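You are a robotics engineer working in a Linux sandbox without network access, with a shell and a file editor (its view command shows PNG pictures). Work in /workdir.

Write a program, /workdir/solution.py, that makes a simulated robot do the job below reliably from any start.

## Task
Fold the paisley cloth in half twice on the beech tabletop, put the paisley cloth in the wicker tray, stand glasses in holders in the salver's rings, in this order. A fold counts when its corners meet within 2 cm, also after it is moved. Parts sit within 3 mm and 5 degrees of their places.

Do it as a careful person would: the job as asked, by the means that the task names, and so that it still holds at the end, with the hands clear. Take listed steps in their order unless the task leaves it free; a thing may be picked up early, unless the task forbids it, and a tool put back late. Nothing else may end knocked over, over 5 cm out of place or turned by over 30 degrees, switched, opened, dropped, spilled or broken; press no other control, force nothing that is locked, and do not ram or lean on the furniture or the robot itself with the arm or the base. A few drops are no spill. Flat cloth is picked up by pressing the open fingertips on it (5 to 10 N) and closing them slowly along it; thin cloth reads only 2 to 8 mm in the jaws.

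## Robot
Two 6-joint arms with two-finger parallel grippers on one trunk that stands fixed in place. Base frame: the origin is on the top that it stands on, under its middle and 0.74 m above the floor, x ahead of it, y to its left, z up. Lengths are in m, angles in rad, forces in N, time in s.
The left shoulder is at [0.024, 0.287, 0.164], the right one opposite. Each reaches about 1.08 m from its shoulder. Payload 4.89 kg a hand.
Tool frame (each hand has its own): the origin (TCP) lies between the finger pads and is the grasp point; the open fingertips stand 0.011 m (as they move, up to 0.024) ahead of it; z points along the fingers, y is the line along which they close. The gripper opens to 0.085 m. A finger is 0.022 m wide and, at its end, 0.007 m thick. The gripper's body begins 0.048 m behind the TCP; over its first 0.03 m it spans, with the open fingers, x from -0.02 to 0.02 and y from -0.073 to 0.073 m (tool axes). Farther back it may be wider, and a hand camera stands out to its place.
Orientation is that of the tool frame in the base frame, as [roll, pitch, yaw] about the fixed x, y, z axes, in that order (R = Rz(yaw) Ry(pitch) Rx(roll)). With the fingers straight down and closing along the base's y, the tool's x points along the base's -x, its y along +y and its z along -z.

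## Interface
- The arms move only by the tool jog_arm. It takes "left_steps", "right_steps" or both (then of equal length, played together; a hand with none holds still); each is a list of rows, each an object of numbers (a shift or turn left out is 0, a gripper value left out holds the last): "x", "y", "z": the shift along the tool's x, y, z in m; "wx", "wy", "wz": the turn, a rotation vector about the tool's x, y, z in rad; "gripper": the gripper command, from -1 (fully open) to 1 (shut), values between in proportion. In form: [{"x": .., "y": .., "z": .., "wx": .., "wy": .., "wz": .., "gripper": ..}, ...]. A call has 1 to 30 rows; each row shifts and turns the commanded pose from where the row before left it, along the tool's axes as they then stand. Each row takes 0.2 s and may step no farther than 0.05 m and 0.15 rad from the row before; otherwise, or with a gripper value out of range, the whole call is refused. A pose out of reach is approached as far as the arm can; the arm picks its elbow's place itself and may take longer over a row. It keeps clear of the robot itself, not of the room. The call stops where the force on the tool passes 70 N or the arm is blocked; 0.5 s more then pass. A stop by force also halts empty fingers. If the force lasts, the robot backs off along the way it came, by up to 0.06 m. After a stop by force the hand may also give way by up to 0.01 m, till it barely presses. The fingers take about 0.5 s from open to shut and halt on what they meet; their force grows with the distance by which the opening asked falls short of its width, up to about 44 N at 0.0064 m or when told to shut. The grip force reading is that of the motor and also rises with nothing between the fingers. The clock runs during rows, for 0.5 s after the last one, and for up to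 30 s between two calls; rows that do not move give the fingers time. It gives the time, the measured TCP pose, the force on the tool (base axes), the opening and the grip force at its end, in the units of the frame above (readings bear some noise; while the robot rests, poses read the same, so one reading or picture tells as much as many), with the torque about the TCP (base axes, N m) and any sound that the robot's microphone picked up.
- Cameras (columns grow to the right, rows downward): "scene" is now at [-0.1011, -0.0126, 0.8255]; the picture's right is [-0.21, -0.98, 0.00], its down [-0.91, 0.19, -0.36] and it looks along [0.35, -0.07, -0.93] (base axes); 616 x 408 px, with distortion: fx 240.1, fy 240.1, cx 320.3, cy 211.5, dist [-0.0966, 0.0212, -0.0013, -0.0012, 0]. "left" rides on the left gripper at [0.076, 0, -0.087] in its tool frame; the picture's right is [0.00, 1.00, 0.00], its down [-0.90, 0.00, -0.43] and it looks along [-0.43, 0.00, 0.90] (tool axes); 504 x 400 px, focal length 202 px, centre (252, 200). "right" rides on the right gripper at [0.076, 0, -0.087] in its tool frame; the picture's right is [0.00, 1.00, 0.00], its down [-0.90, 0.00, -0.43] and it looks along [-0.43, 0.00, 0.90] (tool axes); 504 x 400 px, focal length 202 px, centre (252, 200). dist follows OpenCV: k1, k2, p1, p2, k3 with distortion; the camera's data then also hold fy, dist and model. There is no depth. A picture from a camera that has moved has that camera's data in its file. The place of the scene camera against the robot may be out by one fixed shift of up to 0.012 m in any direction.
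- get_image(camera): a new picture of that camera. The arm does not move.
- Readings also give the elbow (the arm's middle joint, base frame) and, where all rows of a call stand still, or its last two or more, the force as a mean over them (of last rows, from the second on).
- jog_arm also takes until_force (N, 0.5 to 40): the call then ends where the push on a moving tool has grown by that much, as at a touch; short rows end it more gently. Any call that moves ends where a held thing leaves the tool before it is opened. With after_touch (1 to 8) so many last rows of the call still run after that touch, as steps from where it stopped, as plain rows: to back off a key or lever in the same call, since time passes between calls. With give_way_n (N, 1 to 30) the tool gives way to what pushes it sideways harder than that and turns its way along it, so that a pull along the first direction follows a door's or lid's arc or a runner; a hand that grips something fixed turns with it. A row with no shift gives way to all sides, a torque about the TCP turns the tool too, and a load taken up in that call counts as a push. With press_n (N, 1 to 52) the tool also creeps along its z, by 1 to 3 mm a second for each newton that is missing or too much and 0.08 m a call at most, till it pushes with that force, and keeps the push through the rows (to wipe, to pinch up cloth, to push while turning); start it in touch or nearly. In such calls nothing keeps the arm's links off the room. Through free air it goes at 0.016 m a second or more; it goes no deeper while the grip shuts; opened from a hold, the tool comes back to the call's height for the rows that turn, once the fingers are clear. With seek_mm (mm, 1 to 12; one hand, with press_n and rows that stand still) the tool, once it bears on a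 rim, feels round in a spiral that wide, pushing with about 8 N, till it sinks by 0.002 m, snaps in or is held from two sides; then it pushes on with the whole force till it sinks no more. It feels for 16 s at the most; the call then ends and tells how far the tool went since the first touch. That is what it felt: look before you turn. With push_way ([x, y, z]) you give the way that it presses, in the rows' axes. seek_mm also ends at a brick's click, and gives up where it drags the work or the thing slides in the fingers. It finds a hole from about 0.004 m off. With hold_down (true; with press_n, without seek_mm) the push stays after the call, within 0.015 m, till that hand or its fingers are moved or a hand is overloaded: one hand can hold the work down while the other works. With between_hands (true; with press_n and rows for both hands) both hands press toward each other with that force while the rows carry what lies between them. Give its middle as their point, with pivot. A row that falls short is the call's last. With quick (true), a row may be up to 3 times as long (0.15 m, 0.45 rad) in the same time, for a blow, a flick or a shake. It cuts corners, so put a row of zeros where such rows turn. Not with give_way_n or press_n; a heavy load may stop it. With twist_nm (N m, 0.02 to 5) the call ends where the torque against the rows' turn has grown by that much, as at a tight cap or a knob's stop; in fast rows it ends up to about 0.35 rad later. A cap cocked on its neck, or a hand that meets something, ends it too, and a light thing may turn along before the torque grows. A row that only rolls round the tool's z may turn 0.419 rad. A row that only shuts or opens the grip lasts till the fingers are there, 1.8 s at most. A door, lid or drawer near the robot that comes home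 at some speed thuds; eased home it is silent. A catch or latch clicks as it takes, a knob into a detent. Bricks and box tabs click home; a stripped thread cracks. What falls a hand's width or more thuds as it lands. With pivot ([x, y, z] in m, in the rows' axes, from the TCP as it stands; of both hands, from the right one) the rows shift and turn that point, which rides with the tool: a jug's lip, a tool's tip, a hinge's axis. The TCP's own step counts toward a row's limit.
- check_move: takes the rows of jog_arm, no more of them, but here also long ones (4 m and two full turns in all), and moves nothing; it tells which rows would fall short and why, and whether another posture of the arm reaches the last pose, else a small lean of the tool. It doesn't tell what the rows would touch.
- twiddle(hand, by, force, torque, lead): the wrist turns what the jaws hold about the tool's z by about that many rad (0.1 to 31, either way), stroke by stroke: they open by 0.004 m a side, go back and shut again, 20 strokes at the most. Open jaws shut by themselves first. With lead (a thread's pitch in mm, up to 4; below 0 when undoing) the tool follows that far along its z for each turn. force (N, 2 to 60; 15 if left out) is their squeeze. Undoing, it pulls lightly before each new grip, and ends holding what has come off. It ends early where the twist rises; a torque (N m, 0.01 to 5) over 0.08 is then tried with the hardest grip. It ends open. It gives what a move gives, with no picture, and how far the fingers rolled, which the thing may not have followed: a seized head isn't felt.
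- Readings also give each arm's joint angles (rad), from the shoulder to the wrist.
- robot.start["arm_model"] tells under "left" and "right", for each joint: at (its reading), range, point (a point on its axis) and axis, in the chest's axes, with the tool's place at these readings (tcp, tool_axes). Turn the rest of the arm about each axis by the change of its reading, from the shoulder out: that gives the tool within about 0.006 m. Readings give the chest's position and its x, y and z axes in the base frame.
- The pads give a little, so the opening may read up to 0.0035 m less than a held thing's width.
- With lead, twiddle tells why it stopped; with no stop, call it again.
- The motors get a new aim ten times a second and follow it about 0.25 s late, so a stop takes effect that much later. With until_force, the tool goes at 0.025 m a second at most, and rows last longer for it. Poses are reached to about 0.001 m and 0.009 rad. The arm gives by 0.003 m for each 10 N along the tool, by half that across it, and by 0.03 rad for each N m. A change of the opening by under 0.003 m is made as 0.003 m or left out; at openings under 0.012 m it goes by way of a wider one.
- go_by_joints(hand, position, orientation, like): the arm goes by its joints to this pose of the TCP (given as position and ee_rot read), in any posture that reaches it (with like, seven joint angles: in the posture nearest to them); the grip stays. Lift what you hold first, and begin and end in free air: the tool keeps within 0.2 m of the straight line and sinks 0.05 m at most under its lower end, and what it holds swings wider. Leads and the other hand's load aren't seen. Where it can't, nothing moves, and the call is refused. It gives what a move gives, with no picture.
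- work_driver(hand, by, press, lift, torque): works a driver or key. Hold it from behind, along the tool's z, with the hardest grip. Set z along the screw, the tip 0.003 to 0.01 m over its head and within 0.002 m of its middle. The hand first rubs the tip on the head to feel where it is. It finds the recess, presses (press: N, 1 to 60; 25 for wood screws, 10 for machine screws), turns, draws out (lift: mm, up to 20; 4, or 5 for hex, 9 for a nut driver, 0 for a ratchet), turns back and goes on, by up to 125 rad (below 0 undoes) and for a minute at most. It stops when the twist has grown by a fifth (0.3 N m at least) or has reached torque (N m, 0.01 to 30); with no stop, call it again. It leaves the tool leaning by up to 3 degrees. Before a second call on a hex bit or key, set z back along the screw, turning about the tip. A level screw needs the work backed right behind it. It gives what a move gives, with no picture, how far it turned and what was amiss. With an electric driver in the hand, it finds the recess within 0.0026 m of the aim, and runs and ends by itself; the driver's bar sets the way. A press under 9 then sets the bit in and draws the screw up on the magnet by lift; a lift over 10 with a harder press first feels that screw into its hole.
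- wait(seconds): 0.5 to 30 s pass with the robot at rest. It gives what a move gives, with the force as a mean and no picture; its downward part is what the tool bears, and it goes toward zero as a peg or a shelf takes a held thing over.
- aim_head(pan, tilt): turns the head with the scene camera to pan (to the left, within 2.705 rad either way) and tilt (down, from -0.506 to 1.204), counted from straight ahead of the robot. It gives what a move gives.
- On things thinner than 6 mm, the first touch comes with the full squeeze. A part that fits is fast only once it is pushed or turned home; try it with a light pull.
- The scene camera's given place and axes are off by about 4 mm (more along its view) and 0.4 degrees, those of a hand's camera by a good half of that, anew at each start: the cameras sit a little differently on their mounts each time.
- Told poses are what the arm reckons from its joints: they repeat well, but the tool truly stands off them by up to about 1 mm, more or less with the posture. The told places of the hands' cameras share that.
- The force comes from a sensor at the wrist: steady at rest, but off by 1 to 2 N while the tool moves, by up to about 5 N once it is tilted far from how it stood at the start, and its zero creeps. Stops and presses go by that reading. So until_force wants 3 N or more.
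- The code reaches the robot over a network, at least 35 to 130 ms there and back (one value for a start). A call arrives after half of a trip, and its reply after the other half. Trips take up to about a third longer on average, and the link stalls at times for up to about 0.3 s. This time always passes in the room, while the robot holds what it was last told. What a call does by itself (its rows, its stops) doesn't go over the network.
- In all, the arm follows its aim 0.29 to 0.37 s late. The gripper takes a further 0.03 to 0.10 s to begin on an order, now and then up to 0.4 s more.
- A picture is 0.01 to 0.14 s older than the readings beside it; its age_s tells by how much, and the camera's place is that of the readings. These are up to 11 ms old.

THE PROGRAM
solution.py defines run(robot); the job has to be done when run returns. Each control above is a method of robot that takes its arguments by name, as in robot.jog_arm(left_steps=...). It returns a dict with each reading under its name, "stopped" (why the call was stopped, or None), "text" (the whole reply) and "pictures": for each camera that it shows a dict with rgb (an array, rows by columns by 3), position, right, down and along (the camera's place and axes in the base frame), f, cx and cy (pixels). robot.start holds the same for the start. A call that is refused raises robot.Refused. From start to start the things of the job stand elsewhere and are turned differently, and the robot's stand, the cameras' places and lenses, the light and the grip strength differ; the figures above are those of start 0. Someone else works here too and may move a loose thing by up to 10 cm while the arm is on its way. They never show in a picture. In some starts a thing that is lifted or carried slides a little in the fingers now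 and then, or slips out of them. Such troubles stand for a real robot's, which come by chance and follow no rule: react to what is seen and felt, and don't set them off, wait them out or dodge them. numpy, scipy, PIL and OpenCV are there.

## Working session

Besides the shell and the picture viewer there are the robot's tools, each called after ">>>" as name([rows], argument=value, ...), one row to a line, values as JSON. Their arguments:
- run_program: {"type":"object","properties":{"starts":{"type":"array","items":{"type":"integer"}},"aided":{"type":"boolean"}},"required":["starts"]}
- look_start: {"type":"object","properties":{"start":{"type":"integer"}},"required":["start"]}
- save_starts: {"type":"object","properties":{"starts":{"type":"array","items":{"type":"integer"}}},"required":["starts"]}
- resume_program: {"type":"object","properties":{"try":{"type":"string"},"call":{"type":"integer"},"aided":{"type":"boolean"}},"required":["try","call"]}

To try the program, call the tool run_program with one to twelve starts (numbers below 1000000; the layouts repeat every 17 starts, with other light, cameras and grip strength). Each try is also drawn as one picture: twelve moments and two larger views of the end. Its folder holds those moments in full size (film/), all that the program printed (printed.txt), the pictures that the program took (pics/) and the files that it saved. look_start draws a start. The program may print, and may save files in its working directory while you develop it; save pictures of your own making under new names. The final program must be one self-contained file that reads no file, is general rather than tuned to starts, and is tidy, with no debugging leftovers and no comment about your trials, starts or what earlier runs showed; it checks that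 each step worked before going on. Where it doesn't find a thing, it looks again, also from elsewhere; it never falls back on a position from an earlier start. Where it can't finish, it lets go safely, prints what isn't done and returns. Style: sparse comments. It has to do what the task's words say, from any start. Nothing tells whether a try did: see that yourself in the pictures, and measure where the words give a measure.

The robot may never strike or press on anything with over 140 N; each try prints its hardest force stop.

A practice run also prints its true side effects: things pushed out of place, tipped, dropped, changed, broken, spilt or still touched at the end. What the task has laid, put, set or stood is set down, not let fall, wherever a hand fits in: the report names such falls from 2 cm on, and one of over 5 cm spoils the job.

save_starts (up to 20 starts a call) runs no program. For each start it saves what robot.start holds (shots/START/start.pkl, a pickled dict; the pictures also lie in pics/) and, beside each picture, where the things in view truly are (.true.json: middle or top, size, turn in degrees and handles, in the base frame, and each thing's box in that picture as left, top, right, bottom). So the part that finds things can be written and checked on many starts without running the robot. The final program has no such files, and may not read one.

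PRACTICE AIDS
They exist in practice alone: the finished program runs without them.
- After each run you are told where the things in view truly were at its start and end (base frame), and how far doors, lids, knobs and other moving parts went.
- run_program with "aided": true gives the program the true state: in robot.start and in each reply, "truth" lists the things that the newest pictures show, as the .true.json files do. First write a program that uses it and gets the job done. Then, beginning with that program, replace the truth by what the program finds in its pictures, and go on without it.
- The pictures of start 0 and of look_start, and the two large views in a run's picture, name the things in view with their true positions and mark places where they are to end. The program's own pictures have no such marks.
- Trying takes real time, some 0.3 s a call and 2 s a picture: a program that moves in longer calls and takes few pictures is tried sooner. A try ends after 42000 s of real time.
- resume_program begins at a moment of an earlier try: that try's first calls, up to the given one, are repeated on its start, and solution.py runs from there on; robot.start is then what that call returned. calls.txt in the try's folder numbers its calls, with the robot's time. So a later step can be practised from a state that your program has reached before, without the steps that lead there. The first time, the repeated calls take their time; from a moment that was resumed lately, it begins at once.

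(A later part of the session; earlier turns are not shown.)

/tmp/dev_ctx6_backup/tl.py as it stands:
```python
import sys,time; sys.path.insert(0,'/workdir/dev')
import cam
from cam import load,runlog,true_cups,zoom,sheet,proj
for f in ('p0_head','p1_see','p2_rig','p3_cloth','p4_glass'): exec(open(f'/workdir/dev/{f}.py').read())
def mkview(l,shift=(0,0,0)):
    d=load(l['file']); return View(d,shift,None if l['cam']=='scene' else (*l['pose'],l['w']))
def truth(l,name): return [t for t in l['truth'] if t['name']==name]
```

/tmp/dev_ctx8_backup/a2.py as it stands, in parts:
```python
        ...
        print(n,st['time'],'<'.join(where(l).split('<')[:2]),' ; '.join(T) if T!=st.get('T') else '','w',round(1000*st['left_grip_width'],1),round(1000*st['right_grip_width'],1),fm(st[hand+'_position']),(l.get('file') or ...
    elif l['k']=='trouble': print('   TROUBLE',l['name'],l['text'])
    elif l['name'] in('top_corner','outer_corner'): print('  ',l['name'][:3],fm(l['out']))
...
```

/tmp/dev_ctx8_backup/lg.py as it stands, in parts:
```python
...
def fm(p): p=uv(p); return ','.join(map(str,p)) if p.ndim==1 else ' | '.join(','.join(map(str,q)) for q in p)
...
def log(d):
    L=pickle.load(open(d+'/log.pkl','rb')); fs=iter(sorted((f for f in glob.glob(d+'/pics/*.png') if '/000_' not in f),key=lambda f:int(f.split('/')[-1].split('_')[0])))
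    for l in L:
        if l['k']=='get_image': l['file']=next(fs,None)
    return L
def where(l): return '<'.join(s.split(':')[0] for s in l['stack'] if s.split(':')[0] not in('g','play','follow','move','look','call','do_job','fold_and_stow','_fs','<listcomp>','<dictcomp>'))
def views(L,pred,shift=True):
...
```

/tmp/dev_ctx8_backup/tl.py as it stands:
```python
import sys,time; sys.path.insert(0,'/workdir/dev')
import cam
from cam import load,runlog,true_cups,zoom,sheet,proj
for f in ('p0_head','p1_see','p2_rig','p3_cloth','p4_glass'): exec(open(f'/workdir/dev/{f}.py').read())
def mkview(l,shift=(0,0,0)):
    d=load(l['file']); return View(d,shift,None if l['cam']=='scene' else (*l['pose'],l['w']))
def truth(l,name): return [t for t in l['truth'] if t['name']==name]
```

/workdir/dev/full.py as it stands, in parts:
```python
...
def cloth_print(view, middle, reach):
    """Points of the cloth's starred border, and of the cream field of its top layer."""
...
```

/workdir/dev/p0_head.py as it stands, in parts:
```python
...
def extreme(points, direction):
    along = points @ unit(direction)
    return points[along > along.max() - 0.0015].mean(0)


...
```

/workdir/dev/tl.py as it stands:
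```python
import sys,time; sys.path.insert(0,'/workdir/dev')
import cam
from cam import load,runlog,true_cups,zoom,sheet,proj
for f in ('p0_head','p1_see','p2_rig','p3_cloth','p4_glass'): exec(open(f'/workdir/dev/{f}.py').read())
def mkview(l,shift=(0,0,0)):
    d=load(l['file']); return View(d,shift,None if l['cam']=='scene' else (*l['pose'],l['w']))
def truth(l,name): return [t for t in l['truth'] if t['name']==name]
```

```bash
cd /workdir/dev; sed -i "s/    elif l\['k'\]=='trouble'/    elif l['k']=='trial': pass\n    elif l['k']=='trouble'/" a2.py; python3 a2.py runs/023_start109 40 132 left | cut -c1-170 | grep -v "look_down\|far_corners" | head -70
```

```text
91 88.8 travel<park  w 85.1 85.1 512,604,295  
92 90.6 travel<park  w 85.1 85.1 371,614,300  
110 130.8 travel<pinch_near_corners  w 85.1 85.1 336,-80,175  
111 132.8 travel<pinch_near_corners  w 46.4 46.0 146,-14,152  
112 132.8 pinch_near_corners<first_fold  w 46.4 46.0 146,-14,152 129_left.png 
113 132.8 pinch_near_corners<first_fold  w 46.4 46.0 146,-14,152 130_right.png 
114 135.8 travel<press  w 46.4 46.0 152,-5,85  
115 137.0 press<pinch_near_corners  w 46.4 46.0 153,-5,36  
116 139.4 bear<press 151,-385,1 | 452,-370,1 | 436,33,1 | 134,17,1 w 46.9 46.4 153,-5,22  
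117 141.7 bear<press 151,-386,1 | 452,-370,1 | 436,33,1 | 134,17,1 w 46.4 46.4 153,-5,22  
   press {'left': np.float64(0.0006399999999999982), 'right': np.float64(0.0006399999999999982)}
118 164.5 grip<pinch 165,-380,1 | 431,-373,1 | 416,30,1 | 153,8,2 w 2.4 2.9 153,-5,26  
119 167.5 carry<first_fold 307,-372,90 | 431,-373,1 | 416,30,1 | 296,16,93 w 2.4 2.9 294,2,117  
122 169.9 carry<first_fold 390,-366,12 | 428,-373,1 | 416,30,1 | 371,22,16 w 2.4 2.9 369,8,39  
123 170.9 lift<first_fold 390,-366,7 | 426,-373,1 | 416,30,1 | 371,22,16 w 2.4 2.9 369,8,39  
124 172.7 bear<first_fold 390,-366,5 | 426,-373,1 | 414,30,1 | 371,22,13 w 2.4 2.9 369,8,36  
125 174.2 bear<first_fold 390,-366,4 | 426,-373,1 | 412,30,1 | 372,23,10 w 2.4 2.9 370,9,33  
126 175.8 bear<first_fold 390,-366,3 | 426,-373,1 | 412,30,1 | 373,21,8 w 2.4 2.9 370,8,31  
127 177.4 bear<first_fold 390,-366,3 | 426,-373,1 | 412,30,1 | 373,20,8 w 2.4 2.9 372,7,30  
128 179.0 bear<first_fold 390,-366,3 | 426,-373,1 | 413,30,1 | 376,17,6 w 2.4 2.9 374,4,29  
131 181.7 unroll<first_fold 426,-368,12 | 427,-372,1 | 417,25,1 | 404,17,20 w 48.4 48.4 400,3,28  
132 183.8 lift<unroll 428,-368,10 | 427,-372,1 | 417,25,1 | 408,18,20 w 48.4 48.4 396,8,93  
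```

```bash
cd /workdir/dev; cat > a13.py <<'E'
from lg import *
for d in sorted(sum((glob.glob(f'runs/{r}_start*') for r in sys.argv[1:]),[])):
    L=log(d); ls=[l for l in L if l['k']=='jog_arm' and where(l).startswith(('carry<first_fold','lift<first_fold','bear<first_fold'))]
    if not ls: continue
    p=np.array(ls[1]['left_position']); 
    print(d[5:],'R %.0f'%(1000*np.hypot(p[0]-.06,p[1]-.42)),' '.join('%s %d/%d F%.0f'%(where(l)[0],1000*l['left_position'][2],1000*l['right_position'][2],l['left_force'][2]) for l in ls[1:]),np.round(ls[2]['left_joint angles'],2))
E
python3 a13.py 021 022 023
```

```text
021_start102 R 303 c 35/36 F0 l 30/31 F0 b 28/27 F1 b 27/27 F3 [ 0.15 -0.14  0.    2.67  2.6   1.66 -0.65]
021_start103 R 290 c 37/35 F2 l 34/30 F6 b 34/28 F5 b 35/27 F3 [ 0.27 -0.19  0.    2.69  2.57  1.68 -0.58]
021_start104 R 275 c 36/36 F1 l 31/31 F1 b 29/27 F2 b 28/27 F4 l 51/51 F-0 c 115/113 F-0 c 36/36 F0 l 31/30 F1 b 28/27 F3 [ 0.41 -0.23  0.    2.71  2.53  1.69 -0.4 ]
021_start105 R 307 c 36/37 F0 l 31/32 F1 b 29/28 F1 b 27/27 F4 [-0.04 -0.14  0.    2.69  2.65  1.65 -0.93]
021_start106 R 267 c 36/36 F1 l 31/31 F1 b 29/29 F2 b 28/28 F2 b 28/28 F4 [ 0.22 -0.27  0.    2.75  2.55  1.68 -0.64]
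021_start107 R 259 c 36/36 F1 l 31/31 F1 b 29/28 F1 b 28/28 F2 b 27/27 F3 [ 0.19 -0.3   0.    2.76  2.52  1.68 -0.53]
021_start108 R 253 c 36/35 F3 l 31/31 F4 b 31/27 F4 [ 0.3  -0.32  0.    2.77  2.5   1.69 -0.43]
021_start109 R 253 c 37/35 F3 l 32/30 F2 b 30/29 F0 b 27/28 F3 b 27/27 F4 [ 0.22 -0.33  0.    2.78  2.51  1.69 -0.54]
021_start110 R 287 c 36/36 F0 l 31/31 F0 b 27/27 F3 [ 0.25 -0.2   0.    2.71  2.59  1.68 -0.62]
021_start112 R 296 c 37/35 F1 l 31/30 F1 b 29/28 F1 b 28/28 F2 b 27/28 F5 [ 0.2  -0.17  0.    2.69  2.6   1.68 -0.63]
021_start115 R 277 c 37/36 F2 l 31/31 F-0 b 27/27 F3 [-0.01 -0.24  0.    2.74  2.58  1.67 -0.72]
022_start102 R 297 c 36/36 F0 l 31/31 F0 b 29/29 F0 b 28/27 F2 b 27/27 F3 [ 0.12 -0.16  0.    2.68  2.59  1.67 -0.68]
022_start103 R 284 c 37/36 F2 l 32/31 F2 b 31/29 F2 b 30/27 F2 b 28/27 F1 b 28/27 F4 [ 0.27 -0.2   0.    2.71  2.57  1.69 -0.58]
022_start104 R 274 c 36/36 F1 l 31/31 F0 b 28/27 F4 [ 0.4  -0.23  0.    2.71  2.52  1.69 -0.41]
022_start105 R 301 c 36/35 F3 l 32/31 F3 b 31/27 F3 [-0.06 -0.17  0.    2.69  2.61  1.64 -0.96]
022_start106 R 259 c 36/35 F1 l 31/31 F1 b 29/28 F2 b 28/27 F2 b 27/27 F4 [ 0.19 -0.31  0.    2.77  2.54  1.67 -0.67]
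022_start107 R 256 c 36/36 F0 l 31/31 F0 b 28/28 F3 b 27/28 F3 [ 0.17 -0.31  0.    2.76  2.51  1.68 -0.55]
022_start108 R 245 c 39/36 F2 l 38/31 F2 b 38/27 F3 [ 0.27 -0.4   0.    2.77  2.43  1.68 -0.46]
022_start109 R 249 c 38/36 F0 l 38/31 F0 b 34/28 F1 b 32/28 F1 b 30/28 F0 b 29/28 F1 b 28/28 F2 [ 0.21 -0.39  0.    2.78  2.45  1.67 -0.56]
022_start111 R 268 c 36/36 F-0 l 31/31 F-0 b 27/29 F3 b 27/27 F3 [ 0.18 -0.27  0.    2.75  2.56  1.68 -0.7 ]
022_start115 R 272 c 36/35 F0 l 31/31 F0 b 28/27 F4 [-0.04 -0.26  0.    2.75  2.58  1.67 -0.75]
022_start116 R 319 c 36/36 F1 l 31/31 F1 b 29/27 F1 b 28/28 F3 [-0.08 -0.11  0.    2.66  2.66  1.64 -1.01]
022_start117 R 321 c 36/36 F1 l 31/31 F2 b 30/29 F2 b 29/28 F2 b 28/28 F3 b 28/28 F4 [ 0.09 -0.1   0.    2.64  2.64  1.66 -0.76]
023_start102 R 299 c 36/36 F0 l 31/31 F1 b 29/29 F1 b 28/27 F2 b 27/27 F4 [ 0.13 -0.16  0.    2.68  2.6   1.67 -0.67]
023_start103 R 285 c 36/36 F-0 l 31/31 F-0 b 27/29 F3 b 27/27 F3 [ 0.25 -0.21  0.    2.71  2.58  1.67 -0.61]
023_start104 R 277 c 36/36 F1 l 31/31 F0 b 28/28 F3 b 28/27 F6 [ 0.41 -0.22  0.    2.71  2.55  1.69 -0.4 ]
023_start105 R 302 c 36/35 F1 l 31/31 F1 b 28/27 F2 b 28/27 F3 [-0.06 -0.16  0.    2.7   2.64  1.65 -0.95]
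023_start106 R 260 c 36/36 F1 l 31/31 F1 b 30/29 F1 b 28/27 F2 b 27/27 F4 [ 0.2  -0.31  0.    2.77  2.53  1.67 -0.66]
023_start107 R 254 c 36/36 F0 l 31/31 F1 b 29/28 F1 b 27/28 F3 [ 0.18 -0.32  0.    2.78  2.52  1.68 -0.53]
023_start108 R 249 c 36/36 F1 l 33/31 F0 b 29/27 F-0 b 27/27 F3 [ 0.26 -0.35  0.    2.78  2.48  1.68 -0.48]
023_start109 R 248 c 38/36 F1 l 38/31 F1 b 36/29 F1 b 33/28 F1 b 31/28 F1 b 30/28 F0 b 28/28 F2 [ 0.22 -0.39  0.    2.77  2.45  1.68 -0.55]
023_start111 R 270 c 36/36 F-0 l 31/31 F0 b 28/28 F3 b 28/27 F4 [ 0.19 -0.26  0.    2.76  2.58  1.67 -0.68]
023_start115 R 273 c 36/36 F-1 l 31/31 F-0 b 28/27 F3 [-0.03 -0.26  0.    2.75  2.58  1.66 -0.74]
023_start116 R 317 c 36/36 F0 l 31/32 F0 b 28/27 F2 b 28/27 F3 [-0.09 -0.12  0.    2.67  2.67  1.63 -1.02]
023_start117 R 320 c 37/36 F3 l 32/32 F4 b 31/29 F2 b 30/27 F2 b 28/27 F2 b 28/27 F3 [ 0.08 -0.1   0.    2.64  2.62  1.66 -0.77]
```

```bash
cd /workdir/dev; cat > t51.py <<'E'
from lg import *
from tl import *
def skew3(border,u,v):
    side = border[abs(border @ v - (border @ v).min() - 0.115) < 0.05]
    return np.arctan(np.polyfit(side @ v, side @ u, 1)[0]) if len(side) > 100 else 0.0
def skew1(border, u, outward):
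    stations = (border @ u).max() - np.arange(0.02, 0.14, 0.01)
    slices = [border[abs(border @ u - station) < 0.006] for station in stations]
    side = np.array([extreme(points, outward) for points in slices if len(points)])
    return np.arctan(np.polyfit(side @ u, side @ outward, 1)[0]) if len(side) > 5 else 0.0
for d in sorted(glob.glob('runs/022*'))+[f'runs/023_start{s}' for s in (105,108,115,116)]:
    L=log(d); out=[]
    for i,l in enumerate(L):
        if l['k']=='get_image' and 'clamp_overhang' in where(l):
            c=[x for x in L[i:] if x.get('name')=='outer_corner'][0]['out']
            border=cloth_print(views(L,lambda x:x is l)[0],c-.04*U,.17)[0]
            out.append('%s %.2f/%.2f'%('S' if 'second' in where(l) else 'P',skew1(border,U,-V),skew3(border,U,V)))
    F=[fm(np.array(l['right_force'])/1000) for l in L if l['k']=='jog_arm' and where(l).startswith('clamp<clamp_overhang')]
    print(d[5:],'  '.join(out[:4]),' F',F[1:4:2])
E
python3 t51.py
```

```text
022_start102 S 0.09/0.01  P -0.20/-0.74  P -0.13/0.16  P -0.00/0.24  F ['0,-1,2', '1,0,0']
022_start103 S 0.07/-0.00  P -0.14/0.03  P 0.01/0.13  F ['1,-1,-1', '1,1,4']
022_start104 S 0.09/0.02  P -0.04/0.07  P -0.04/0.07  F ['0,-2,5', '0,-2,6']
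022_start105 S 0.06/0.02  P -0.10/0.03  P 0.03/0.10  F ['0,2,1', '0,1,2']
022_start106 S 0.09/0.04  P -0.07/0.08  P 0.01/0.12  F ['-4,2,3', '-3,-1,3']
022_start107 S 0.08/0.04  P -0.09/0.03  P 0.02/0.12  F ['1,1,-1', '1,2,2']
022_start108 S 0.07/0.00  P -0.06/0.04  P -0.06/0.02  F ['-2,2,2', '-3,1,4']
022_start109 S 0.03/-0.01  P -0.14/0.01  P 0.01/0.12  F ['-6,2,6', '-7,3,9']
022_start111 S 0.11/0.03  P -0.03/0.09  P -0.03/0.08  F ['-1,-3,1', '-2,-5,-1']
022_start115 S 0.07/0.01  P -0.12/0.02  P 0.02/0.12  F ['-1,1,3', '-2,1,5']
022_start116 S 0.06/0.03  P -0.10/0.04  P 0.01/0.11  F ['-1,-2,2', '-1,-1,4']
022_start117 S 0.08/0.03  P -0.09/0.04  P -0.00/0.12  F ['-1,3,-2', '-1,4,0']
023_start105 S 0.07/0.01  P -0.02/0.07  P 0.68/0.19  P 0.68/0.19  F ['0,1,-1', '2,-5,-3']
023_start108 S 0.06/0.01  P 0.02/0.09  P 0.44/0.08  P 0.45/0.07  F ['-2,1,1', '-2,-6,-3']
023_start115 S 0.07/0.01  P 0.01/0.08  P 0.65/0.02  P 0.66/0.06  F ['-2,-1,4', '-2,-8,-2']
023_start116 S 0.06/-0.00  P -0.04/0.03  P 0.65/0.00  P 0.65/0.01  F ['-1,-1,2', '0,-7,-1']
```

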